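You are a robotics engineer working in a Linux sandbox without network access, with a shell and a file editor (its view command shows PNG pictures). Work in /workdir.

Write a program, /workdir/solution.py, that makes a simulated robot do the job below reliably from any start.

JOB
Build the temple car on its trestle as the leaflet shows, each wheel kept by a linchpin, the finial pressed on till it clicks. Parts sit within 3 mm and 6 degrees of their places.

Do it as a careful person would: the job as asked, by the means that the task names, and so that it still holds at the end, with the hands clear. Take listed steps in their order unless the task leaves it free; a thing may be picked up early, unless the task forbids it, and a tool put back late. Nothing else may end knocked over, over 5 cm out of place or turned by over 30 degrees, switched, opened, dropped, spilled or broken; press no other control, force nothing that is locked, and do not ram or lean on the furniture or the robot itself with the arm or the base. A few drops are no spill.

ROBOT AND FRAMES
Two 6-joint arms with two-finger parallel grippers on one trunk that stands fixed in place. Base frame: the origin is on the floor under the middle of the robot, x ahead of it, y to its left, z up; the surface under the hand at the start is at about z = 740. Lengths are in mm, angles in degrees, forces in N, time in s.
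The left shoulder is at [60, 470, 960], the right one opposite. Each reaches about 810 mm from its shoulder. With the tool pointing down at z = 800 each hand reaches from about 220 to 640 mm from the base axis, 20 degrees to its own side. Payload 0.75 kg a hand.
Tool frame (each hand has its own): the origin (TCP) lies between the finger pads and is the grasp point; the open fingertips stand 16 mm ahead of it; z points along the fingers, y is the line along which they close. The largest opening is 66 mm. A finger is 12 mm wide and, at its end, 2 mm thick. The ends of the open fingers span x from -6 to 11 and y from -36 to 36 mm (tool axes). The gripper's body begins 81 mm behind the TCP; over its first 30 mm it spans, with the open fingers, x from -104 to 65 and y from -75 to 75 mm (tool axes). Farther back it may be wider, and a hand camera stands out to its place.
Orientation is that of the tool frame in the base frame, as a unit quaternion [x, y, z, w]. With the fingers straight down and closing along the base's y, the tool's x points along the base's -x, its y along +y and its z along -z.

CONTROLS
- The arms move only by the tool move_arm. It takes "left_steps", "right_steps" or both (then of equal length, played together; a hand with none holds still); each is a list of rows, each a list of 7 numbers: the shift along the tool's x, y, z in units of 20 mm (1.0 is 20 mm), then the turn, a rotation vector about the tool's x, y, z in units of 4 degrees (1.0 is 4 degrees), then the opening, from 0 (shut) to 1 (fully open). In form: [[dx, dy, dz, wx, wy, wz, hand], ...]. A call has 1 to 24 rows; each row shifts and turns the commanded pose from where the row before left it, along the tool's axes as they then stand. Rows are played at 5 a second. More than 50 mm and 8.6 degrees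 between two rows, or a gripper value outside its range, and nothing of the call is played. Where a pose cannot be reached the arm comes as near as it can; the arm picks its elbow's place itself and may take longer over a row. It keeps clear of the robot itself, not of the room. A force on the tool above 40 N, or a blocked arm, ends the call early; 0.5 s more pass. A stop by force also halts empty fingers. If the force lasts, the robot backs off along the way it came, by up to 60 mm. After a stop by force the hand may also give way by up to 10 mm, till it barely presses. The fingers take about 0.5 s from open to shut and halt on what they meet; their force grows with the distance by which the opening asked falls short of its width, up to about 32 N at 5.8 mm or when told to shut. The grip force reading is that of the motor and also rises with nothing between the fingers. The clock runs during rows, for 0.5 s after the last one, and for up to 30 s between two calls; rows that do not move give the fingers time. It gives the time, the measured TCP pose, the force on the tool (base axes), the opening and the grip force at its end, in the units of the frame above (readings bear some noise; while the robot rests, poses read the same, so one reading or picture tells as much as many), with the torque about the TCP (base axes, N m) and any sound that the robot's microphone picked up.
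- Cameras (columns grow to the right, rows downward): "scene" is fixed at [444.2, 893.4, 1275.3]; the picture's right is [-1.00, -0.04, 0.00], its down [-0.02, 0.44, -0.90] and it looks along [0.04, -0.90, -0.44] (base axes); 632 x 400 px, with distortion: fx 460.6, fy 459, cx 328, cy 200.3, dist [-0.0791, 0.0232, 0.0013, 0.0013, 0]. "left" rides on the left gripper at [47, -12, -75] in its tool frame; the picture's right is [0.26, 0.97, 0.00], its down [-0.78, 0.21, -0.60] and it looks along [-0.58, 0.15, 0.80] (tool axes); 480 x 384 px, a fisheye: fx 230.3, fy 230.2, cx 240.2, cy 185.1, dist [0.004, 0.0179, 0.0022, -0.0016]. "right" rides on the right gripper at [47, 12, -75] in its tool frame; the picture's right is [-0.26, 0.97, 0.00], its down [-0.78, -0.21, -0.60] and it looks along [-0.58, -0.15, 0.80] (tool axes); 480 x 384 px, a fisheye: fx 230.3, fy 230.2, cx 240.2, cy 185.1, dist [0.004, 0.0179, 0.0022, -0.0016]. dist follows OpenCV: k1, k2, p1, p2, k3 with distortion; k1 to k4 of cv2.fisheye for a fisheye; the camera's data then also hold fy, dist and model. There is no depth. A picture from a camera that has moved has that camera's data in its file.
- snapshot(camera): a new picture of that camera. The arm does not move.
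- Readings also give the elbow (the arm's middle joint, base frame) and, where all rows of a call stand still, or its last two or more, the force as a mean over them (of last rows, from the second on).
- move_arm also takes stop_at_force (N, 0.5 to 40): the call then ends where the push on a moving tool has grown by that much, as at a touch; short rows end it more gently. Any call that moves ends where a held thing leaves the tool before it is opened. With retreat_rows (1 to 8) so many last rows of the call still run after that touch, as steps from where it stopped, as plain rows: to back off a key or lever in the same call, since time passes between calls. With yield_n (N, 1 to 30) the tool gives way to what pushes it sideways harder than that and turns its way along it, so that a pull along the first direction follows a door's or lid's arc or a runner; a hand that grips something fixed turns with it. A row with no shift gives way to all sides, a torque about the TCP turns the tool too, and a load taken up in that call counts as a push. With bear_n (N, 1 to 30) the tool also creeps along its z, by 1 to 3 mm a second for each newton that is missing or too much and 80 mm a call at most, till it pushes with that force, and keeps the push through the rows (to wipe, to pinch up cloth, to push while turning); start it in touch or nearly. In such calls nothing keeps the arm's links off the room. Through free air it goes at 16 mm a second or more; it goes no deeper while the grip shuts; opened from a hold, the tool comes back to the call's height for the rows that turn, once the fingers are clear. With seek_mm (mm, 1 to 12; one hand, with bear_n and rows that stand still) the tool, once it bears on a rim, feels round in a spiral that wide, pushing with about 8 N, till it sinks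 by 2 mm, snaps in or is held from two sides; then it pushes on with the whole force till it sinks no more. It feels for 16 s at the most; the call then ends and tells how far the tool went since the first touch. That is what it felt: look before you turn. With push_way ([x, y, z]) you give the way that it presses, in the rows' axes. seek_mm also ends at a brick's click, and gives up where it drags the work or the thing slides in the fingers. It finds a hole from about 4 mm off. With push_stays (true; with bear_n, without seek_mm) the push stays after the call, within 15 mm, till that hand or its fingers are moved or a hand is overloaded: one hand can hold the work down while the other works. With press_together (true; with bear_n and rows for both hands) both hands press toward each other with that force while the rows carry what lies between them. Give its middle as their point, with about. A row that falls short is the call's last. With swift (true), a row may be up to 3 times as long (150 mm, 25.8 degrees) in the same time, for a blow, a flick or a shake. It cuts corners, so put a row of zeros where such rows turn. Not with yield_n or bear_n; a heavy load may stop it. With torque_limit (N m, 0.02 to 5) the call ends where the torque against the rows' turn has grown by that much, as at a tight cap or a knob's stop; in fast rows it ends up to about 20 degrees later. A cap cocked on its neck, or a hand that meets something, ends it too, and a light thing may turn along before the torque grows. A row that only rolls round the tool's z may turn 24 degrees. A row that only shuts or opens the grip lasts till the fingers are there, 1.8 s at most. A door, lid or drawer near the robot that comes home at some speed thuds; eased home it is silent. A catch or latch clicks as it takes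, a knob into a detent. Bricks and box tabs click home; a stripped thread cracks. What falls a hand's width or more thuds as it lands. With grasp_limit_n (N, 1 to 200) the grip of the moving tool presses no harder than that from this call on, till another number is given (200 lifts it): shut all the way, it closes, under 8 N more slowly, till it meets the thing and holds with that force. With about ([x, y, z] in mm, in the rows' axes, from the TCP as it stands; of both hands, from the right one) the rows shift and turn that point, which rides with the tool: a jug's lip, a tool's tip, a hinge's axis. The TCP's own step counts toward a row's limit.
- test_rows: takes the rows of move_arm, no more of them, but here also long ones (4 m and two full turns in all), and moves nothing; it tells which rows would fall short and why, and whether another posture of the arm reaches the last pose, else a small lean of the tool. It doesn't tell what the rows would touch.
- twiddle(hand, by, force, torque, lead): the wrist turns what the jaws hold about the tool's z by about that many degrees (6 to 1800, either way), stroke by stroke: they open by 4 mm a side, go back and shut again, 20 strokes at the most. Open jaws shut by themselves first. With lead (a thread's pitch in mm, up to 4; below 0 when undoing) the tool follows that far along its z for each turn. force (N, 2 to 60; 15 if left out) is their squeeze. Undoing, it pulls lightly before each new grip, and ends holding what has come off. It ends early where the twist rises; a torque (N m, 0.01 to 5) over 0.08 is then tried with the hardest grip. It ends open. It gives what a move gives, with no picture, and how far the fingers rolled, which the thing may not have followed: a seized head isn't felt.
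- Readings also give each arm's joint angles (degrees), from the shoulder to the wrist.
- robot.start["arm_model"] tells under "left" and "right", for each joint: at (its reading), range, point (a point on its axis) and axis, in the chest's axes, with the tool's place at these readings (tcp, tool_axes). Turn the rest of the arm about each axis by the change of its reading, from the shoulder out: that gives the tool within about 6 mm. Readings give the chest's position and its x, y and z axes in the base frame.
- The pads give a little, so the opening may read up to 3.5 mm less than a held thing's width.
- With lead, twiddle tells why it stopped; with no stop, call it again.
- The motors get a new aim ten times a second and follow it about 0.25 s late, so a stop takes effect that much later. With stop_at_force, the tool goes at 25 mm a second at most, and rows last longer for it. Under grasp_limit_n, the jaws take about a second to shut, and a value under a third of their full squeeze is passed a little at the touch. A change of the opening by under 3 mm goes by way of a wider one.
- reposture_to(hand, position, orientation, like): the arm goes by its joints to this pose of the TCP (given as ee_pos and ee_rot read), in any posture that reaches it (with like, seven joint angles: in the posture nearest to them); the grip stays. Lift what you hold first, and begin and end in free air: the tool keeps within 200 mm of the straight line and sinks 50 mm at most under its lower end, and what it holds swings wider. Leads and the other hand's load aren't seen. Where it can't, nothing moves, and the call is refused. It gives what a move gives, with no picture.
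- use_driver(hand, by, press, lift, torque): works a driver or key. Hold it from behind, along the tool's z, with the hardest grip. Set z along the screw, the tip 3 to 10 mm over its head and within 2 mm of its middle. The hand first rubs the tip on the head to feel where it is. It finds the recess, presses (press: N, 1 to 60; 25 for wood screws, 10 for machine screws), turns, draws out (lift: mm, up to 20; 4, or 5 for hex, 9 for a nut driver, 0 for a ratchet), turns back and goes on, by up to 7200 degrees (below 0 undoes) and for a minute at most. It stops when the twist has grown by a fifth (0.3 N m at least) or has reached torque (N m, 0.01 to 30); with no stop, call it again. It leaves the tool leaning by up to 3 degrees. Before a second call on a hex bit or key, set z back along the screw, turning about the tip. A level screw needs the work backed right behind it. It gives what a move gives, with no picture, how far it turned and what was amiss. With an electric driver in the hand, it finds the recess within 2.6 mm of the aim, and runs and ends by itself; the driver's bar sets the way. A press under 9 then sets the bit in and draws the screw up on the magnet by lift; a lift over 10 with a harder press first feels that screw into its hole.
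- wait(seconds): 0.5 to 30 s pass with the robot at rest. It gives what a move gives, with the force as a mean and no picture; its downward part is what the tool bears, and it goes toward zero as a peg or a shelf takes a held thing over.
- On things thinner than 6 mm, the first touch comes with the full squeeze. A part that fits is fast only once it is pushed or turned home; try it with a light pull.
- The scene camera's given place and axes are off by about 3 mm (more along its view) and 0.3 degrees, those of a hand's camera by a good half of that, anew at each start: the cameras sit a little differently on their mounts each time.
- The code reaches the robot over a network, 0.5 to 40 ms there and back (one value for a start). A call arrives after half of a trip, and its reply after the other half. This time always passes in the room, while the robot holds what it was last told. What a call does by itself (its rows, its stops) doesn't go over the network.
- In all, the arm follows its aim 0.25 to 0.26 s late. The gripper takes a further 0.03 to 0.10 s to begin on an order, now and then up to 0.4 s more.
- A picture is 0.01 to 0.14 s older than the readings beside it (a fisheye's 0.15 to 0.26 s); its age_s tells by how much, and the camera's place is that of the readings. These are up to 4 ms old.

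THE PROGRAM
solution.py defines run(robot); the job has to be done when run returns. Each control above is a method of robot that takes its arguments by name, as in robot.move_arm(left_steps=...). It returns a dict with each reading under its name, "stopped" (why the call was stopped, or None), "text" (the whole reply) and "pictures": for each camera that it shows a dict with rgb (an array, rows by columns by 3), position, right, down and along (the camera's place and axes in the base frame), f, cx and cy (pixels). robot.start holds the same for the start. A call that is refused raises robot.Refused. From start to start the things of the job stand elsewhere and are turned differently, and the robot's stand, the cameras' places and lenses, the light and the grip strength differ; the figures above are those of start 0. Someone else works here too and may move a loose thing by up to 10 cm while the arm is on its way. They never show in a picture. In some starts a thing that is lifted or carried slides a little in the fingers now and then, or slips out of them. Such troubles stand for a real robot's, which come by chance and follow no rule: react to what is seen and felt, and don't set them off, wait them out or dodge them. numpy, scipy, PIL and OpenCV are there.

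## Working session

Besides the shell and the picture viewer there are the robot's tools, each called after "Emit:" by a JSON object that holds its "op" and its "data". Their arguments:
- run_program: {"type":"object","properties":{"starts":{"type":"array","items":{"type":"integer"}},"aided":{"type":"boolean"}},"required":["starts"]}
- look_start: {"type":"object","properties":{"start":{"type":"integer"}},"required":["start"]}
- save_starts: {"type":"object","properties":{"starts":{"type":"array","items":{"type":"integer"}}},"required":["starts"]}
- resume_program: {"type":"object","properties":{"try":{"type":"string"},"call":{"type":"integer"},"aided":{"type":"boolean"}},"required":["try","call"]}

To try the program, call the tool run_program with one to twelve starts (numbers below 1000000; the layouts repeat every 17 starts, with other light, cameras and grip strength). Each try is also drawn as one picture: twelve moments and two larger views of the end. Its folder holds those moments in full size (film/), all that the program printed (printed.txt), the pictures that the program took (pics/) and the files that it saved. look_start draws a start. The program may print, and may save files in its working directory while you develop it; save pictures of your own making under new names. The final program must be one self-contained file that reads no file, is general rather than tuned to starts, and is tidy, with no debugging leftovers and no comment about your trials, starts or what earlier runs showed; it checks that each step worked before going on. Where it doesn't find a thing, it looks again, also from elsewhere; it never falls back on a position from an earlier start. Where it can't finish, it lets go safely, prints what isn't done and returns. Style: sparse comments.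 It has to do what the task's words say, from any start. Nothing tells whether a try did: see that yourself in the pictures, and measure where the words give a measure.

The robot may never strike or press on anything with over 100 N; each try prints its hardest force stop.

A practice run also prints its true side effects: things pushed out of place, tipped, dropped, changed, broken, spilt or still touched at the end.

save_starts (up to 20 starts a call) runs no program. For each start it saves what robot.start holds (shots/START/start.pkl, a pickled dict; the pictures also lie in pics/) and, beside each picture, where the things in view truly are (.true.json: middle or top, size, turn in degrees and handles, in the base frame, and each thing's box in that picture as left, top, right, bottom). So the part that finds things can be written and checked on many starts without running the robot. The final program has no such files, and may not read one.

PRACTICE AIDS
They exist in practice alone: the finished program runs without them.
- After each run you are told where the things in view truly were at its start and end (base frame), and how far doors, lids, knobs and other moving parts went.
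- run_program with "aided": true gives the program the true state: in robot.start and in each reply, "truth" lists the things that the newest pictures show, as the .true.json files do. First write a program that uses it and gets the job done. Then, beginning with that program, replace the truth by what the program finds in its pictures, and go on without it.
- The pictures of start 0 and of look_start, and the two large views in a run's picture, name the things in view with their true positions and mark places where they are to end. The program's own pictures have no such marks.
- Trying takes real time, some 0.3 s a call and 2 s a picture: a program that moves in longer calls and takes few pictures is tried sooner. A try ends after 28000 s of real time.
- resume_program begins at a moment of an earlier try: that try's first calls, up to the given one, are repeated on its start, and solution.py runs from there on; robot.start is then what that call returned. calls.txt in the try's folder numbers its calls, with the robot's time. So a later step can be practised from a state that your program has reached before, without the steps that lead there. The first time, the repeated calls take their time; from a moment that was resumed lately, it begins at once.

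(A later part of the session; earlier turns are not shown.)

```bash
cd /workdir && wc -l src/*.py && cat build.sh && cat src/a_base.py src/b_shapes.py src/c_models.py
```

```text
  100 src/a_base.py
  176 src/b_shapes.py
  117 src/c_models.py
  216 src/d_vision.py
   92 src/dd_find.py
  231 src/e_arm.py
  116 src/f_motion.py
  168 src/g_sight.py
  109 src/h_grasp.py
  118 src/i_fit.py
 1443 total
#!/bin/sh
# build.sh [dev script]: with a script, wraps its main(robot) in the recorder
cd /workdir
if [ -n "$1" ]; then cat src/[a-y]*.py "$@" dev/note.py dev/rec.py > solution.py; else cat src/*.py > solution.py; fi
python -m py_compile solution.py
"""Builds the temple car with two arms, guided by edge models of the parts in the hand cameras."""
import collections
import copy
import functools
import itertools

import cv2
import numpy as np
from scipy.optimize import least_squares
from scipy.spatial.distance import cdist
from scipy.spatial.transform import Rotation

EX, EY, EZ = np.eye(3)
DEG = np.pi / 180
SIDE = {'left': 1, 'right': -1}
CORNERS = [(1, 1), (1, -1), (-1, 1), (-1, -1)]
norm = np.linalg.norm


class Trouble(Exception):
    """A step did not work and has to be tried anew."""


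def unit(v):
    v = np.asarray(v, float)
    return v / np.maximum(norm(v, axis=-1, keepdims=True), 1e-12)


def skew(v):
    return np.array([[0, -v[2], v[1]], [v[2], 0, -v[0]], [-v[1], v[0], 0]])


def rot(v):
    a = norm(v)
    if a < 1e-12:
        return np.eye(3)
    k = skew(np.asarray(v) / a)
    return np.eye(3) + np.sin(a) * k + (1 - np.cos(a)) * k @ k


def rotvec(m):
    return Rotation.from_matrix(m[:3, :3]).as_rotvec()


def angle(a, b):
    return np.arctan2(norm(skew(a) @ b), np.dot(a, b))


def swing(a, b):
    """The shortest turn that takes direction a to direction b."""
    axis = skew(a) @ b
    if norm(axis) < 1e-9:
        axis = skew(a) @ (EX if abs(a[0]) < 0.9 else EY)
    return rot(unit(axis) * angle(a, b))


def frame(p=(0, 0, 0), r=np.eye(3)):
    t = np.eye(4)
    t[:3, :3], t[:3, 3] = r, p
    return t


def inv(t):
    return frame(-t[:3, :3].T @ t[:3, 3], t[:3, :3].T)


def apply(t, x):
    return np.asarray(x, float) @ t[:3, :3].T + t[:3, 3]


def turns(axis, angles):
    """Frames turned about one axis by each of the angles."""
    k, a = np.pad(skew(axis), (0, 1)), np.asarray(angles, float)[..., None, None]
    return np.eye(4) + np.sin(a) * k + (1 - np.cos(a)) * (k @ k)


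def circle(count):
    return np.arange(count) * 2 * np.pi / count


def shifted(t, d):
    return frame(d) @ t


def nudged(t, d):
    """Shifts t by d[:3] and turns it about its own origin by d[3:], in the outer frame's axes."""
    return frame(t[:3, 3] + d[:3], rot(d[3:]) @ t[:3, :3])


def offset(a, b):
    """The nudge that takes b to a."""
    return np.r_[a[:3, 3] - b[:3, 3], rotvec(a[:3, :3] @ b[:3, :3].T)]


def spread(shift, turn, axes=np.eye(4)):
    """Covariance of a nudge from its deviations in mm and degrees along the axes of a frame."""
    root = np.kron(np.eye(2), axes[:3, :3]) * np.r_[np.ones(3) * shift, np.ones(3) * turn * DEG]
    return root @ root.T


# ---------------------------------------------------------------- shapes

PAINTS = {
    'none': (110, 100, 80), 'mat': (172, 157, 117), 'table': (112, 72, 43), 'teak': (120, 80, 48),
    'beech': (190, 146, 82), 'red': (182, 52, 38), 'yellow': (186, 136, 28), 'green': (52, 88, 42),
    'pink': (190, 88, 105), 'white': (208, 198, 162), 'orange': (200, 88, 28), 'blue': (48, 68, 124),
    'gold': (170, 120, 28), 'black': (42, 35, 25), 'hole': (35, 20, 8), 'socket': (50, 30, 20), 'hand': (35, 32, 28)}
PAINT = {name: i for i, name in enumerate(PAINTS)}
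PALETTE = np.array(list(PAINTS.values()), float) / PAINTS['mat']


class Lathe:
    """A turned shape: (radius, height, paint from here on), running upward on the outside."""

    def __init__(self, profile, at=np.eye(4)):
        self.at = at
        self.r, self.z = np.array([p[:2] for p in profile], float).T
        names = itertools.accumulate((p[2:] for p in profile[:-1]), lambda a, b: b or a)
        self.paint = np.array([PAINT[n[0]] for n in names])
        self.dr, self.dz = np.diff(self.r), np.diff(self.z)
        self.length = np.hypot(self.dr, self.dz)
        self.nr, self.nz = self.dz / self.length, -self.dr / self.length
        self.middle = EZ * (self.z.min() + self.z.max()) / 2
        self.radius = np.hypot(self.r, self.z - self.middle[2]).max()
        self.corners = np.array([(a * self.r.max(), b * self.r.max(), z)
                                 for a, b in CORNERS for z in (self.z.min(), self.z.max())])

    def cast(self, o, d):
        nr, nz = self.nr, self.nz
        c0 = nr * self.r[:-1] + nz * (self.z[:-1] - o[2])
        c1 = -nz * d[:, 2:]
        dd, od, oo = (d[:, :2] ** 2).sum(1)[:, None], (d[:, :2] @ o[:2])[:, None], o[:2] @ o[:2]
        a, b, c = nr ** 2 * dd - c1 ** 2, nr ** 2 * od - c0 * c1, nr ** 2 * oo - c0 ** 2
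        with np.errstate(all='ignore'):
            root = np.where(np.abs(nr) < 1e-6, 0, np.sqrt(b * b - a * c))
            t = (-b - np.sign(nr) * root) / a
            r = np.sqrt(dd * t * t + 2 * od * t + oo) - self.r[:-1]
            z = o[2] + t * d[:, 2:] - self.z[:-1]
            s = (r * self.dr + z * self.dz) / self.length ** 2
            t = np.where((t > 0) & (s >= 0) & (s <= 1) & (np.abs(r * nr + z * nz) < 1e-3), t, np.inf)
        k, t = t.argmin(1), t.min(1)
        out = unit(o[:2] + np.minimum(t, 1e5)[:, None] * d[:, :2])
        return t, self.paint[k], np.c_[out * nr[k, None], nz[k]]

    def edges(self, o, pitch):
        step = pitch * norm(o - self.middle)
        far, way = np.hypot(*o[:2]) + 1e-9, np.arctan2(o[1], o[0])
        lean = self.nz * (o[2] - self.z[:-1]) - self.nr * self.r[:-1]
        points, tangents = [np.zeros((0, 3))], [np.zeros((0, 3))]
        for k in np.flatnonzero(self.r > 0.3):
            i, j = max(k - 1, 0), min(k, len(lean) - 1)
            count = max(8, int(2 * np.pi * self.r[k] / step))
            a = (np.arange(count) + 0.37 * k) * 2 * np.pi / count
            seen = self.nr[[i, j], None] * far * np.cos(a) + lean[[i, j], None] > 0
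            marked = i == j or self.paint[i] != self.paint[j] or \
                self.nr[i] * self.nr[j] + self.nz[i] * self.nz[j] < 0.3
            a = a[seen.any(0) if marked else seen[0] != seen[1]] + way
            points.append(np.c_[self.r[k] * np.cos(a), self.r[k] * np.sin(a), 0 * a + self.z[k]])
            tangents.append(np.c_[-np.sin(a), np.cos(a), 0 * a])
        for k in np.flatnonzero(np.abs(lean) < np.abs(self.nr) * far):
            count = int(self.length[k] / step + 0.7)
            for sign in (1, -1):
                a = way + sign * np.arccos(-lean[k] / (self.nr[k] * far))
                out = np.array([np.cos(a), np.sin(a), 0])
                along = out * self.dr[k] + EZ * self.dz[k]
                s = (np.arange(count) + 0.5)[:, None] / max(count, 1)
                points.append(out * self.r[k] + EZ * self.z[k] + s * along)
                tangents.append(0 * s + along / self.length[k])
        return np.vstack(points), np.vstack(tangents)

    def distance(self, x):
        r = np.hypot(x[:, 0], x[:, 1])[:, None] - np.maximum(self.r[:-1], self.r[1:])
        z = np.abs(x[:, 2:] - self.z[:-1] - self.dz / 2) - np.abs(self.dz) / 2
        return (np.hypot(np.maximum(r, 0), np.maximum(z, 0)) + np.minimum(np.maximum(r, z), 0)).min(1)


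class Box:
    """A box by its spans; with taper, the x and y spans at its upper end differ."""

    def __init__(self, x, y, z, paint, top=None, taper=None):
        ends = (x, y), taper or (x, y)
        grid = np.array([[[(a, b, c) for a in sorted(xs)] for b in sorted(ys)] for (xs, ys), c in zip(ends, z)], float)
        self.at, self.corners = np.eye(4), grid.reshape(8, 3)
        self.middle = self.corners.mean(0)
        self.radius = norm(self.corners - self.middle, axis=1).max()
        faces = np.array([grid.take(i, k).reshape(4, 3) for k in range(3) for i in (0, 1)])
        normal = unit(np.cross(faces[:, 3] - faces[:, 0], faces[:, 2] - faces[:, 1]))
        self.normal = normal * np.sign((normal * (faces[:, 0] - self.middle)).sum(1))[:, None]
        self.level = (self.normal * faces[:, 0]).sum(1)
        self.paint = np.array([PAINT[name] for name in [paint, top or paint] + 4 * [paint]])
        self.lines = [(grid.take(j, m).take(i, k), 2 * k + i, 2 * m + j)
                      for k, m in ((0, 1), (0, 2), (1, 2)) for i in (0, 1) for j in (0, 1)]

    def cast(self, o, d):
        slope = d @ self.normal.T
        with np.errstate(all='ignore'):
            t = (self.level - self.normal @ o) / slope
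        enter, leave = np.where(slope < 0, t, -np.inf), np.where(slope >= 0, t, np.inf).min(1)
        k, t = enter.argmax(1), enter.max(1)
        return np.where((t > 0) & (t < leave), t, np.inf), self.paint[k], self.normal[k]

    def edges(self, o, pitch):
        step = 1.5 * pitch * max(norm(o - self.middle), self.radius)
        seen = self.normal @ o > self.level
        points, tangents = [np.zeros((0, 3))], [np.zeros((0, 3))]
        for (a, b), i, j in self.lines:
            count = int(norm(b - a) / step + 0.5)
            if count and (seen[i] or seen[j]):
                points.append(a + (np.arange(count)[:, None] + 0.5) / count * (b - a))
                tangents.append(np.tile(unit(b - a), (count, 1)))
        return np.vstack(points), np.vstack(tangents)

    def distance(self, x):
        q = x @ self.normal.T - self.level
        return norm(np.maximum(q, 0), axis=1) + np.minimum(q.max(1), 0)


class CrossHole(Lathe):
    """The mouth of an upright hole in a round bar that runs along y."""

    def __init__(self, bore, bar, at):
        super().__init__([(bore, bar + 0.02, 'hole'), (0, bar + 0.02)], at)
        self.bar = bar

    def edges(self, o, pitch):
        points, tangents = super().edges(o, pitch / 2)
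        points[:, 2] = np.sqrt(self.bar ** 2 - points[:, 0] ** 2) + 0.02
        return points, tangents


class Thing:
    """Shapes with exact edges, and bulk that only hides things or stands in the way."""

    def __init__(self, shapes, bulk=(), pose=np.eye(4)):
        self.shapes, self.solids, self.pose = shapes, list(shapes) + list(bulk), pose


def cast(things, eye, rays):
    """Distance, paint, surface normal and index of the first thing on each ray."""
    far, paint = np.full(len(rays), np.inf), np.zeros(len(rays), int)
    normal, which = np.tile(EZ, (len(rays), 1)), np.full(len(rays), -1)
    for n, thing in enumerate(things):
        for shape in thing.solids:
            at = thing.pose @ shape.at
            to = apply(at, shape.middle) - eye
            gap = to @ to - shape.radius ** 2
            k = np.flatnonzero(rays @ to > np.sqrt(gap)) if gap > 0 else np.arange(len(rays))
            if len(k):
                t, p, m = shape.cast((eye - at[:3, 3]) @ at[:3, :3], rays[k] @ at[:3, :3])
                hit = t < far[k]
                k = k[hit]
                far[k], paint[k], normal[k], which[k] = t[hit], p[hit], m[hit] @ at[:3, :3].T, n
    return far, paint, normal, which


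def clearance(balls, things, most=30.0):
    """The least gap between each set of balls (x, y, z, radius) and the things."""
    centres, radii = balls[..., :3].reshape(-1, 3), balls[..., 3].ravel()
    gap = np.full(len(radii), most)
    if len(radii):
        low, high = balls[..., :3].min(-2).reshape(-1, 3), balls[..., :3].max(-2).reshape(-1, 3)
        index = np.arange(len(radii)).reshape(len(low), -1)
        for thing in things:
            for shape in thing.solids:
                at = thing.pose @ shape.at
                box, pad = apply(at, shape.corners), most + radii.max()
                k = index[((low < box.max(0) + pad) & (high > box.min(0) - pad)).all(1)].ravel()
                k = k[np.maximum(box.min(0) - centres[k], centres[k] - box.max(0)).max(1) < radii[k] + gap[k]]
                gap[k] = np.minimum(gap[k], shape.distance(apply(inv(at), centres[k])) - radii[k])
    return gap.reshape(balls.shape[:-1]).min(-1)


def shaded(paint, normal):
    return PALETTE[paint] * (0.68 + 0.32 * normal[:, 2:])


# ---------------------------------------------------------------- the kit, in the frame of its board

DECK, AXLE, TABLE = 61.7, 31.8, -18.0


def span(half, middle=0.0):
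    return middle - half, middle + half


def sockets(height):
    return [Lathe([(5.4, 0.02, 'socket'), (0, 0.02)], frame((38 * a, 38 * b, height))) for a, b in CORNERS]


def board_model():
    shapes = [Box((-194, 114), span(424), (-2, 0), 'mat'), Box(span(83.7), span(45.6), (0, 20.9), 'teak')]
    for s in (1, -1):
        shapes += [Box(span(12.9, -35), span(35.8, 182.5 * s), (0, 21.3), 'teak'),
                   Box(span(14.9, 55), span(43.8, 182.5 * s), (0, 13.1), 'teak'),
                   Box(span(29.5, 30), span(3.8, 325 + 20 * s), (0, 8.2), 'teak')]
        shapes += [Box(span(19.6, -125), span(3.2, y + 9.6 * s), (0, 11.3), 'teak') for y in (-215, -150, 150, 215)]
    return Thing(shapes, [Box((-200, 120), span(430), (TABLE, -1), 'teak'),
                          Box((-236, 500), span(700), (-60, TABLE), 'table'),
                          Box((-260, -236), span(700), (-60, TABLE), 'none')] +
                 [Box(span(3, 80 * s), span(30), (20, 32), 'teak') for s in (1, -1)] +
                 [Box(span(2.5, 18 * s - 125), span(7, y * t), (0, 6), 'teak') for s, t in CORNERS for y in (150, 215)])


def car_model():
    shapes = [Box(span(69.9), span(49.9), (50.3, DECK), 'red'),
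              Lathe([(3.8, DECK, 'beech'), (3.8, 69), (2.8, 70), (0, 70)])] + sockets(DECK)
    for a, b in CORNERS:
        shapes += [Lathe([(9.2, 40, 'yellow'), (9.2, 52.4), (6, 52.4, 'beech'), (6, 91.8), (4.5, 93.8), (0, 93.8)],
                         frame((48 * a, 0, AXLE), swing(EZ, b * EY))),
                   CrossHole(2, 6, frame((48 * a, 82 * b, AXLE)))]
    return Thing(shapes, [Box(span(76), span(50), (42, 46), 'yellow'), Box(span(68), span(48), (45, 52), 'yellow'),
                          Box(span(64), span(36), (20, 45), 'hole')])


def dome(paint, band, radius, *curve):
    return [Lathe([(0, 0, 'hole'), (4.3, 0, paint), (radius - 1, 0), (radius, 1.3), (radius, 3, band),
                   (radius, 5.7, paint), *curve, (4.3, curve[-1][1], 'hole'), (0, curve[-1][1])])]


class Kind:
    """A sort of part: the heights and radii at which it may be gripped, and the tilts in which it can rest."""

    def __init__(self, name, depth, shapes, grips, rests):
        self.name, self.depth, self.shapes, self.grips, self.rests = name, depth, shapes, grips, rests
        corners = np.vstack([apply(shape.at, shape.corners) for shape in shapes])
        self.low, self.high = corners[:, 2].min(), corners[:, 2].max()
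        self.middle, self.radius = EZ * (self.low + self.high) / 2, corners[:, 0].max()
        self.size = norm(corners - self.middle, axis=1).max()
        self.flips = [np.eye(4)] + [frame(2 * self.middle) @ turns(EX, np.pi)] * (rests[0] == 90)
        rng, found = np.random.default_rng(0), []
        for eye in 1000 * unit(rng.normal(size=(60, 3))):
            rays = unit(self.middle + self.size * rng.uniform(-1, 1, (500, 3)) - eye)
            far, paint, normal, _ = cast([Thing(shapes)], eye, rays)
            found.append(np.c_[eye + np.minimum(far, 1e4)[:, None] * rays, normal, paint][paint > 0])
        found = np.vstack(found)
        gaps, order = np.full(len(found), np.inf), [0]
        for _ in range(299):
            gaps = np.minimum(gaps, norm(found[:, :3] - found[order[-1], :3], axis=1))
            order.append(gaps.argmax())
        self.skin, self.normals, self.paints = found[order, :3], found[order, 3:6], found[order, 6].astype(int)
        near = cdist(self.skin, found[:, :3]) < 3
        plain = ((near & (self.paints[:, None] == found[:, 6])).sum(1) / near.sum(1)) ** 4
        self.weights = plain / np.sqrt(np.bincount(self.paints, plain)[self.paints] + 5)
        self.weights /= self.weights.mean()
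        self.balls = np.c_[self.skin - self.normals, np.full(len(order), 1.0)][:90]


class Part(Thing):
    def __init__(self, kind, pose=None):
        super().__init__(kind.shapes, pose=pose)
        self.kind, self.goal, self.score, self.last = kind, None, 1.0, None

    @property
    def middle(self):
        return apply(self.pose, self.kind.middle)


WHEEL = Kind('wheel', 40, [Lathe([
    (7, -9, 'yellow'), (11.8, -9), (11.8, -5.25, 'red'), (14.7, -5.25, 'green'), (18.8, -5.25, 'red'),
    (23.2, -5.25, 'yellow'), (25.5, -5.25, 'red'), (28.4, -5.25), (28.4, 5.25), (25.5, 5.25, 'yellow'),
    (23.2, 5.25, 'red'), (18.8, 5.25, 'green'), (14.7, 5.25, 'red'), (11.8, 5.25, 'yellow'), (11.8, 9),
    (7, 9, 'hole'), (7, -9)])], [(0, 28.4)], (90, 0))
PIN = Kind('linchpin', 20, [Lathe([
    (0, 0, 'beech'), (1, 0.1), (1.75, 1.8), (1.75, 20, 'black'), (5.8, 20), (5.8, 29.5), (4.7, 33), (2.7, 36),
    (0, 36)])], [(26.5, 5.8)], (82,))
SEAT = Kind('lotus seat', 8.3, [Lathe([
    (0, 0, 'hole'), (4.3, 0, 'pink'), (15.9, 0), (15.9, 10.2), (11.3, 10.2), (11.5, 16.5), (18.3, 26), (18.3, 27.7),
    (5.6, 27.7, 'white'), (8.9, 34), (6.3, 41.8), (0, 48)])], [(6.5, 15.9), (27, 18)], (0, 86))
PILLAR = Kind('pillar', 11, [Lathe([
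    (0, 0, 'beech'), (3.4, 0), (4.9, 2.3), (4.9, 11, 'green'), (8.9, 11), (8.9, 13.1, 'yellow'), (8.9, 18.2, 'green'),
    (8.9, 19.5), (6, 24.4), (7.6, 42, 'red'), (7.6, 48, 'green'), (6, 65.6), (8.9, 70.5), (8.9, 71.8, 'yellow'),
    (8.9, 76.9, 'green'), (8.9, 79), (4.9, 79, 'beech'), (4.9, 87.7), (3.4, 90), (0, 90)])],
    [(45, 7.5), (75, 8.9)], (90, 0))
ROOF = Kind('roof', 11, [Box(span(51.9), span(51.9), (0, 7.3), 'red'), Lathe([
    (29, 7.3, 'green'), (29.6, 9, 'yellow'), (29.6, 19.5), (25.7, 24.2), (4, 24.2, 'beech'), (4, 89.5), (2.8, 91),
    (0, 91)])] + sockets(7.3), [(45, 4)], (0, 122))
ORANGE = Kind('orange dome', 67, dome('orange', 'black', 27, (26, 10.4), (21.7, 15.8), (14.8, 18)), [(6, 27)], (0, 180))
BLUE = Kind('blue dome', 49, dome('blue', 'beech', 22, (20.2, 10.7), (16.1, 15.2), (11.2, 17)), [(6, 22)], (0, 180))
WHITE = Kind('white dome', 32, dome('white', 'red', 17, (16.6, 10.5), (14, 16.7), (8.5, 22)), [(7, 17)], (0, 180))
FINIAL = Kind('finial', 10, [Lathe([
    (0, 0, 'gold'), (8.7, 0), (8.7, 10.6), (5.4, 14), (7.9, 17.5), (6.5, 21.6), (2.9, 29), (0, 35.5)])],
    [(7.5, 8.7)], (0, 92))
KINDS = WHEEL, PIN, SEAT, PILLAR, ROOF, ORANGE, BLUE, WHITE, FINIAL

RACKS = [(kind, frame((x, y * s, 3))) for kind, x, ys in ((PIN, -35, (160, 205)), (PILLAR, 55, (155, 210)))
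         for y in ys for s in (1, -1)]
STEPS = ([(WHEEL, frame((48 * a, 62.7 * b, AXLE), swing(EZ, b * EY))) for a, b in CORNERS] +
         [(PIN, frame((48 * a, 82 * b, AXLE - 14))) for a, b in CORNERS] + [(SEAT, frame(DECK * EZ))] +
         [(PILLAR, frame((38 * a, 38 * b, DECK - 11))) for a, b in CORNERS] +
         [(kind, frame((DECK + 68 + z) * EZ))
          for kind, z in ((ROOF, 0), (ORANGE, 24), (BLUE, 42), (WHITE, 59), (FINIAL, 81))])
```

```bash
cd /workdir && cat src/e_arm.py src/f_motion.py
```

```text
# ---------------------------------------------------------------- arms

OPEN = 66.0
UPPER, FOREARM, WRIST = np.array([59.55, 0, 300]), 300.0, 199.8
LIMITS = np.array([(-120, 120), (-60, 70.3), (24, 160), (-166, 166), (16, 119), (-166, 166)]).T * DEG
MOUNT = {'left': frame((47.1, -12.5, -75.2), rot((-0.5444, -0.4185, 1.2644))),
         'right': frame((47.1, 12.5, -75.2), rot((-0.4482, -0.5827, 1.7594)))}
HAND = [Box(span(30), span(75), (-110, -79), 'hand'), Box(span(32), span(36), (-235, -110), 'hand'),
        Box((-118, -30), span(26), (-168, -97), 'hand')]


def links(q):
    """Frames of the upper arm, the forearm, the wrist and the tool, seen from the shoulder."""
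    q = np.moveaxis(q, -1, 0)
    upper = turns(EZ, q[0]) @ turns(EY, q[1])
    fore = upper @ frame(UPPER) @ turns(EY, q[2])
    wrist = fore @ frame(FOREARM * EZ) @ turns(EZ, q[3]) @ turns(EY, q[4])
    return upper, fore, wrist, wrist @ turns(EZ, q[5]) @ frame(WRIST * EZ)


def joints(tool):
    x, y, z = np.moveaxis(tool[..., :3, 3] - WRIST * tool[..., :3, 2], -1, 0)
    far, upper = np.sqrt(x * x + y * y + z * z), norm(UPPER)
    waist, line = np.arctan2(y, x), np.arccos(z / far)
    with np.errstate(invalid='ignore'):
        shoulder = line - np.arccos((upper ** 2 + far ** 2 - FOREARM ** 2) / (2 * upper * far)) - angle(UPPER, EZ)
        fore = line + np.arccos((FOREARM ** 2 + far ** 2 - upper ** 2) / (2 * FOREARM * far))
    m = turns(EY, -fore) @ turns(EZ, -waist) @ tool
    return np.stack([waist, shoulder, fore - shoulder, np.arctan2(m[..., 1, 2], m[..., 0, 2]),
                     np.arccos(np.clip(m[..., 2, 2], -1, 1)), np.arctan2(m[..., 2, 1], -m[..., 2, 0])], -1)


def strain(q):
    """Grows as joints come near their limits."""
    room = np.nan_to_num(np.minimum(q - LIMITS[0], LIMITS[1] - q), nan=-1)
    return np.where(room.min(-1) > 0, np.exp(-np.abs(room) / (10 * DEG)).sum(-1), np.inf)


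def fingers(width):
    """The two fingertips, and the rest of the fingers."""
    tips, rest = [], []
    for s in (1, -1):
        end, knee, root = (s * (width / 2 + np.array(y)) for y in ((0, 1.4), (4.5, 20.2), (6.5, 29)))
        tips.append(Box((-17.8, 17.7), knee, (-28, 16.8), 'hand', taper=((-1.45, 8.4), end)))
        rest += [Box((-27, 34), root, (-48, -28), 'hand', taper=((-17.8, 17.7), knee)),
                 Box((-27, 34), root, (-79, -48), 'hand')]
    return tips, rest


def cover(box, counts, radius):
    """Balls strung through a box."""
    steps = [np.linspace(0, 1, n) if n > 1 else np.array([0.5]) for n in counts]
    x, y, z = (np.c_[1 - s, s] for s in steps)
    inner = box.corners - np.clip(box.corners - box.middle, -0.55 * radius, 0.55 * radius)
    centres = np.einsum('ai,bj,ck,ijkd->abcd', z, y, x, inner.reshape(2, 2, 2, 3)).reshape(-1, 3)
    return np.c_[centres, np.full(len(centres), radius)]


@functools.cache
def hand_balls(name, width):
    balls = [cover(HAND[0], (3, 7, 1), 22), cover(HAND[1], (1, 1, 3), 50), cover(HAND[2], (2, 1, 2), 36),
             [(54, -13 * SIDE[name], -84, 20)]]
    for s in (1, -1):
        for back in (1, 3.2, 6, 10, 15, 22, 31, 42, 54, 66, 80):
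            radius = min(0.9 + 0.17 * back, 14)
            low, high = max(-1.45 - 0.365 * back, -27) + 0.7 * radius, 8.4 + 0.21 * back - 0.7 * radius
            high += 12 * (back > 60)
            balls += [(x, s * (width / 2 + 0.1 * back + radius), 16.8 - back, radius)
                      for x in np.linspace(low, high, 4 if back < 5 else 3)]
    return np.vstack(balls)


def carried(poses, balls):
    centres = balls[:, :3] @ np.swapaxes(poses[..., :3, :3], -1, -2) + poses[..., None, :3, 3]
    return np.concatenate([centres, np.broadcast_to(balls[:, 3:], centres.shape[:-1] + (1,))], -1)


class Arm:
    """One arm in the board's frame. It learns the errors of its readings from its camera."""

    PRIOR = np.r_[np.full(6, 2.5 * DEG), np.full(3, 30), 0.3 * DEG, 0.3 * DEG, 2 * DEG]

    def __init__(self, robot, name):
        self.robot, self.name = robot, name
        self.shoulder = frame((60, 470 * SIDE[name], 960))
        self.stand = self.base = self.shoulder
        self.mount, self.errors, self.sights = MOUNT[name], np.zeros(12), []
        self.way, self.bias, self.want = np.zeros(6), np.zeros(6), None
        self.opening, self.load, self.hold, self.busy = OPEN, None, None, False
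        self.white, self.selfies, self.clicked = PAINTS['mat'], [], False
        self.read(robot.start)
        self.aim = self.q
        radii = self.balls(self.q, OPEN)[:, 3]
        self.coarse = (radii > 15) | (np.arange(len(radii)) % 4 == 0)

    def read(self, reply):
        turn = Rotation.from_quat(reply[self.name + '_ee_rot']).as_matrix()
        self.q = joints(inv(self.shoulder) @ frame(reply[self.name + '_ee_pos'], turn))
        self.width, self.reply = reply[self.name + '_width'], reply
        if self.load:
            self.load.pose = self.tool() @ self.hold

    def tool(self, q=None):
        return self.base @ links((self.q if q is None else q) + self.errors[:6])[-1]

    def solve(self, tool):
        return joints(inv(self.base) @ tool) - self.errors[:6]

    def slopes(self, point):
        """How a frame that rides with the tool moves with each joint."""
        here = self.tool() @ point
        return np.array([offset(t @ point, here) for t in self.tool(self.q + 1e-5 * np.eye(6))]).T / 1e-5

    def calibrate(self, camera, cov):
        """Refits joint offsets and base to all camera poses found so far, and most closely to this one."""
        self.sights.append((self.q, camera, cov))
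        q, seen, cov = (np.array(a) for a in zip(*self.sights[:-40][:8], *self.sights[-40:]))
        floor = np.r_[np.ones(len(q) - 1), 0.1][:, None, None] * spread(0.4, 0.1)
        weight = np.linalg.inv(np.linalg.cholesky(cov + floor))

        def misses(errors):
            cameras = nudged(self.stand, errors[6:]) @ links(q + errors[:6])[-1] @ self.mount
            turn = Rotation.from_matrix(seen[:, :3, :3] @ cameras[:, :3, :3].swapaxes(1, 2)).as_rotvec()
            miss = np.einsum('nij,nj->ni', weight, np.c_[seen[:, :3, 3] - cameras[:, :3, 3], turn])
            return np.r_[miss.ravel(), errors / self.PRIOR]

        self.errors = least_squares(misses, self.errors, x_scale=self.PRIOR, loss='soft_l1', f_scale=2, max_nfev=12).x
        self.base = nudged(self.stand, self.errors[6:])
        self.read(self.reply)

    def balls(self, q, width):
        upper, fore, _, tool = (self.base @ t for t in links(q + self.errors[:6]))
        along = np.linspace(0, 1, 6)[:, None]
        return np.concatenate([carried(tool, hand_balls(self.name, width)),
                               carried(fore, along * (0, 0, 260, 0) + (0, 0, 0, 48)),
                               carried(upper, along[2:] * (0, 0, 300, 0) + (0, 0, 0, 55))], -2)

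    def things(self):
        """The gripper and the forearm as they stand."""
        tips, rest = fingers(self.width)
        fore = self.base @ links(self.q + self.errors[:6])[1]
        eye = Box((42, 67), span(13, -13 * SIDE[self.name]), (-98, -80), 'hand')
        return [Thing(tips, rest + HAND + [eye], self.tool()),
                Thing([], [Box(span(30), span(34), (-50, FOREARM), 'hand')], fore)]

    def send(self, aims, rest=0):
        """Plays joint aims as rows; the robot keeps the last aim between calls."""
        poses = links(np.vstack([self.aim] + list(aims) + rest * [aims[-1]]))[-1]
        steps = [inv(a) @ b for a, b in zip(poses, poses[1:])]
        rows = [np.r_[s[:3, 3] / 20, rotvec(s) / (4 * DEG), self.opening / OPEN].round(6).tolist() for s in steps]
        for first in range(0, len(rows), 24):
            self.read(self.robot.move_arm(**{self.name + '_steps': rows[first:first + 24]}))
            stopped, text = self.reply['stopped'], self.reply['text']
            self.clicked |= 'click' in text
            if stopped or 'out of reach' in text:
                self.way, self.bias = np.zeros(6), np.zeros(6)
                self.repose(self.q + self.lead(self.q))
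                raise Trouble(f'the {self.name} arm stopped: {stopped or "out of reach"}')
        self.aim = aims[-1]

    def repose(self, q):
        """An absolute move, after which the robot's aim is known exactly."""
        tool = self.shoulder @ links(q)[-1]
        like = np.insert(q / DEG * ((-1, 1, 1, -1, 1, -1) if self.name == 'left' else 1), 2, 0)
        self.read(self.robot.reposture_to(hand=self.name, position=tool[:3, 3].tolist(), like=like.tolist(),
                                          orientation=Rotation.from_matrix(tool[:3, :3]).as_quat().tolist()))
        self.aim, self.want = q, self.q

    def grip(self, opening):
        self.opening = min(opening, OPEN)
        self.send([self.aim], 1)

    def relax(self):
        """Aims at where the arm is, so that it presses on nothing."""
        self.way, self.bias, self.miss, self.want = np.zeros(6), np.zeros(6), np.zeros(6), self.q
        self.send(np.linspace(self.aim, self.q + self.lead(self.q), 3)[1:])

    def lead(self, q):
        """How far the aim has to run ahead of the joints, against their sag and their friction."""
        reach = norm(links(q)[-1][:2, 3]) / 1000
        sag = np.array([0, 0.33 + 1.9 * reach, 0.1 + 0.65 * reach, 0, 0, 0])
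        play = np.array([0.11, 0.5 + 1.2 * reach, 0.32, 0.08, 0.15, 0.08])
        return (play * self.way - sag) * DEG

    def follow(self, path, pace=36.0):
        aims = [self.aim]
        for a, b in zip(path, path[1:]):
            self.way = np.sign(b - a)
            start, end = aims[-1], b + self.lead(b)
            poses = links(np.linspace(start, end, 21))[-1]
            moves = np.array([offset(s, t) for s, t in zip(poses, poses[1:])])
            count = 20 * max(norm(moves[:, :3], axis=1).max() / pace, norm(moves[:, 3:], axis=1).max() / (7.5 * DEG))
            count = int(max(count, np.abs(end - start).max() / (10 * DEG)))
            share = np.cumsum(np.r_[0.4, np.ones(count), 0.5, 0.2])
            aims += list(start + (end - start) * share[:, None] / share[-1])
        self.bias, self.want = np.zeros(6), path[-1]
        self.send(aims[1:], 1)
        self.learn(np.eye(4))

    def learn(self, point):
        self.miss = offset(self.tool(self.want) @ point, self.tool() @ point)
        self.bias += self.miss * np.repeat(GAINS[:2], 3)

    def step(self, target, point=np.eye(4), rest=0):
        """One short move that brings a frame on the tool to the target."""
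        want, aim = (self.solve(t @ inv(point)) for t in (target, nudged(target, self.bias)))
        if not np.isfinite(want + aim).all():
            raise Trouble(f'the {self.name} arm is at the end of its reach')
        slopes = self.slopes(point)
        move = want - self.want + GAINS[2] * np.linalg.solve(slopes, self.miss * np.repeat((1, 0), 3))
        move *= norm(slopes[:3], axis=0) + 20
        way, before = self.way, self.lead(want)
        self.way = np.clip(way + move / GAINS[3], -1, 1)
        start, end = self.aim + self.lead(want) - before, aim + self.lead(want)
        count = int(norm(offset(self.tool(end), self.tool(start)) * np.repeat((1, 100), 3)) / 7) + 1
        self.want = want
        self.send(np.linspace(start, end, count + 1)[int(abs(self.way - way)[1] < 0.5):], rest)
        self.learn(point)

    def glide(self, target, point=np.eye(4), stride=12.0):
        """A straight move in corrected steps."""
        start = self.tool(self.want) @ point
        way = offset(target, start)
        count = int(max(norm(way[:3]) / stride, norm(way[3:]) / (5 * DEG)) + 0.99)
        for k in range(1, count + 1):
            self.step(nudged(start, way * k / count), point)


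GAINS = [0.45, 0.15, 0.5, 0.5]


# ---------------------------------------------------------------- getting about

class Room:
    """What stands where, and how the arms get past it."""

    def __init__(self, robot):
        self.robot = robot
        self.arms = left, right = [Arm(robot, name) for name in SIDE]
        left.other, right.other = right, left
        self.board, self.car = board_model(), car_model()
        self.leaflet = Thing([], [Box((172, 500), (-220, 430), (TABLE, 290), 'none', taper=((270, 500), (-220, 430)))])
        self.trunk = Thing([], [Box((-300, 200), span(610), (0, 835), 'none')] +
                           [Box(span(90, 60), span(90, 470 * s), (835, 900), 'none') for s in (1, -1)])
        self.parts, self.fences = [], [self.leaflet, Thing([], [Box(span(260), span(460), (0, 100), 'none')])]
        self.anchor(frame((-520, 0, -760)), self.arms)

    def anchor(self, base, arms):
        self.trunk.pose = base
        for arm in arms:
            arm.stand = arm.base = base @ arm.shoulder

    def things(self, *but):
        parts = [p for p in self.parts if p.pose is not None and p not in but]
        return [self.board, self.car, self.trunk] + parts

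    def room(self, arm, q, width, hold=None, load=None, but=()):
        """The gap between the things and an arm in the postures q, with what it holds."""
        balls = arm.balls(q, width)
        if load:
            balls = np.concatenate([balls, carried(arm.tool(q) @ hold, load.kind.balls)], -2)
        return clearance(balls, self.things(load, arm.other.load, *but) + self.fences)

    def body(self, arm, q):
        balls = arm.balls(q, arm.width)[..., arm.coarse, :]
        if arm.load:
            balls = np.concatenate([balls, carried(arm.tool(q) @ arm.hold, arm.load.kind.balls[::3])], -2)
        return balls

    def apart(self, arm, q):
        """The gap between the two arms."""
        a, b = self.body(arm, q), self.body(arm.other, arm.other.q)
        gap = cdist(a[..., :3].reshape(-1, 3), b[:, :3]) - b[:, 3]
        return (gap.min(1).reshape(a.shape[:-1]) - a[..., 3]).min(-1)

    def route(self, arm, goal):
        """The shortest of a family of joint paths that rise, cross over and come down."""
        def gaps(q):
            return np.minimum(self.room(arm, q, arm.width, arm.hold, arm.load), self.apart(arm, q) - 15)

        ends = np.array([arm.q, goal])
        tips, tight = arm.tool(ends)[:, :3, 3], gaps(ends)

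        @functools.cache
        def free(i, j, margin):
            q = np.linspace(nodes[i], nodes[j], int(lengths[i, j] / (1.6 * DEG)) + 2)
            need = np.minimum(tight - 2, 0.5 * margin) + margin / 120 * cdist(arm.tool(q)[:, :3, 3], tips)
            return all((gaps(q[k]) > need[k].min(1).clip(None, margin)).all() for k in np.s_[::4, :])

        lifts = [(0, -s, e, 0, 0, 0) for s, e in ((0, 0), (4, 0), (4, 6), (8, 2), (9, 12), (6, -8), (14, 5), (16, 20),
                                                  (14, -12), (24, 12), (24, -15), (36, 30))]
        nodes = np.clip((ends[:, None] + np.array(lifts) * DEG).reshape(-1, 6), *(LIMITS + [[-0.1], [0.08]]))
        nodes = np.vstack([nodes, np.r_[ends[:, 0].mean(), 0, 85 * DEG, ends[:, 3:].mean(0)]])
        lengths = cdist(*2 * [nodes * (1, 1, 0.8, 0.4, 0.4, 0.25)])
        n = len(lifts)
        paths = [list(dict.fromkeys((0, i, *via, n + j, n))) for i in range(n) for j in range(n) for via in ((), (-1,))]
        paths.sort(key=lambda p: lengths[p[:-1], p[1:]].sum() + 0.03 * len(p))
        for margin, path in itertools.product((24, 10), paths):
            if all(free(*edge, margin) for edge in sorted(zip(path, path[1:]), key=lambda edge: lengths[edge])):
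                return nodes[path]

    def travel(self, arm, goal, pace=36.0):
        path = self.route(arm, goal) if self.apart(arm, goal) > 15 else None
        if path is None and not arm.other.busy:
            self.park(arm.other)
            path = self.route(arm, goal)
        if path is None:
            raise Trouble(f'no free way for the {arm.name} arm')
        arm.follow(path, pace)

    def park(self, arm):
        goal = np.array([-10 * SIDE[arm.name], 0, 95, 0, 60, 0]) * DEG
        if np.abs(arm.q - goal).max() > 3 * DEG and (path := self.route(arm, goal)) is not None:
            arm.follow(path)

    def vantages(self, arm, spot, favour, distances=(190, 240), marks=None, but=()):
        """Postures from which the arm's camera sees the spot, the best first."""
        sight = inv(arm.mount @ turns(EX, 21 * DEG))
        ways = turns(EZ, np.arange(0, 360, 15) * DEG)[:, None] @ turns(EY, np.arange(107, 180, 13) * DEG)
        ways = (ways[..., None, :, :] @ turns(EZ, np.arange(0, 360, 30) * DEG)).reshape(-1, 4, 4)
        tools = np.concatenate([frame(spot) @ ways @ frame(-far * EZ) @ sight for far in distances])
        q, eyes = arm.solve(tools), (tools @ arm.mount)[:, :3, 3]
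        cost = strain(q) + favour(unit(eyes - spot)) + norm(eyes - spot, axis=1) / 200
        cost += 0.25 * np.nan_to_num(norm(q - arm.q, axis=1))
        order = np.argsort(cost)[:min(np.isfinite(cost).sum(), 600)]
        for some in np.array_split(order, len(order) // 40 + 1):
            good = self.room(arm, q[some], arm.width, arm.hold, arm.load) > 26
            if arm.other.busy:
                good &= self.apart(arm, q[some]) > 50
            for k in some[good]:
                if marks is not None:
                    hands = arm.other.things() if arm.other.busy else []
                    far = cast(self.things(*but) + hands, eyes[k], unit(marks - eyes[k]))[0]
                    if (far > norm(marks - eyes[k], axis=1) - 2).mean() < 0.6:
                        continue
                yield q[k]

    def face(self, arm, spot, favour, *args, **kwargs):
        for q in itertools.islice(self.vantages(arm, np.asarray(spot, float), favour, *args, **kwargs), 0, 30, 6):
            try:
                self.travel(arm, q)
                return True
            except Trouble as trouble:
                print(trouble)
        return False
```

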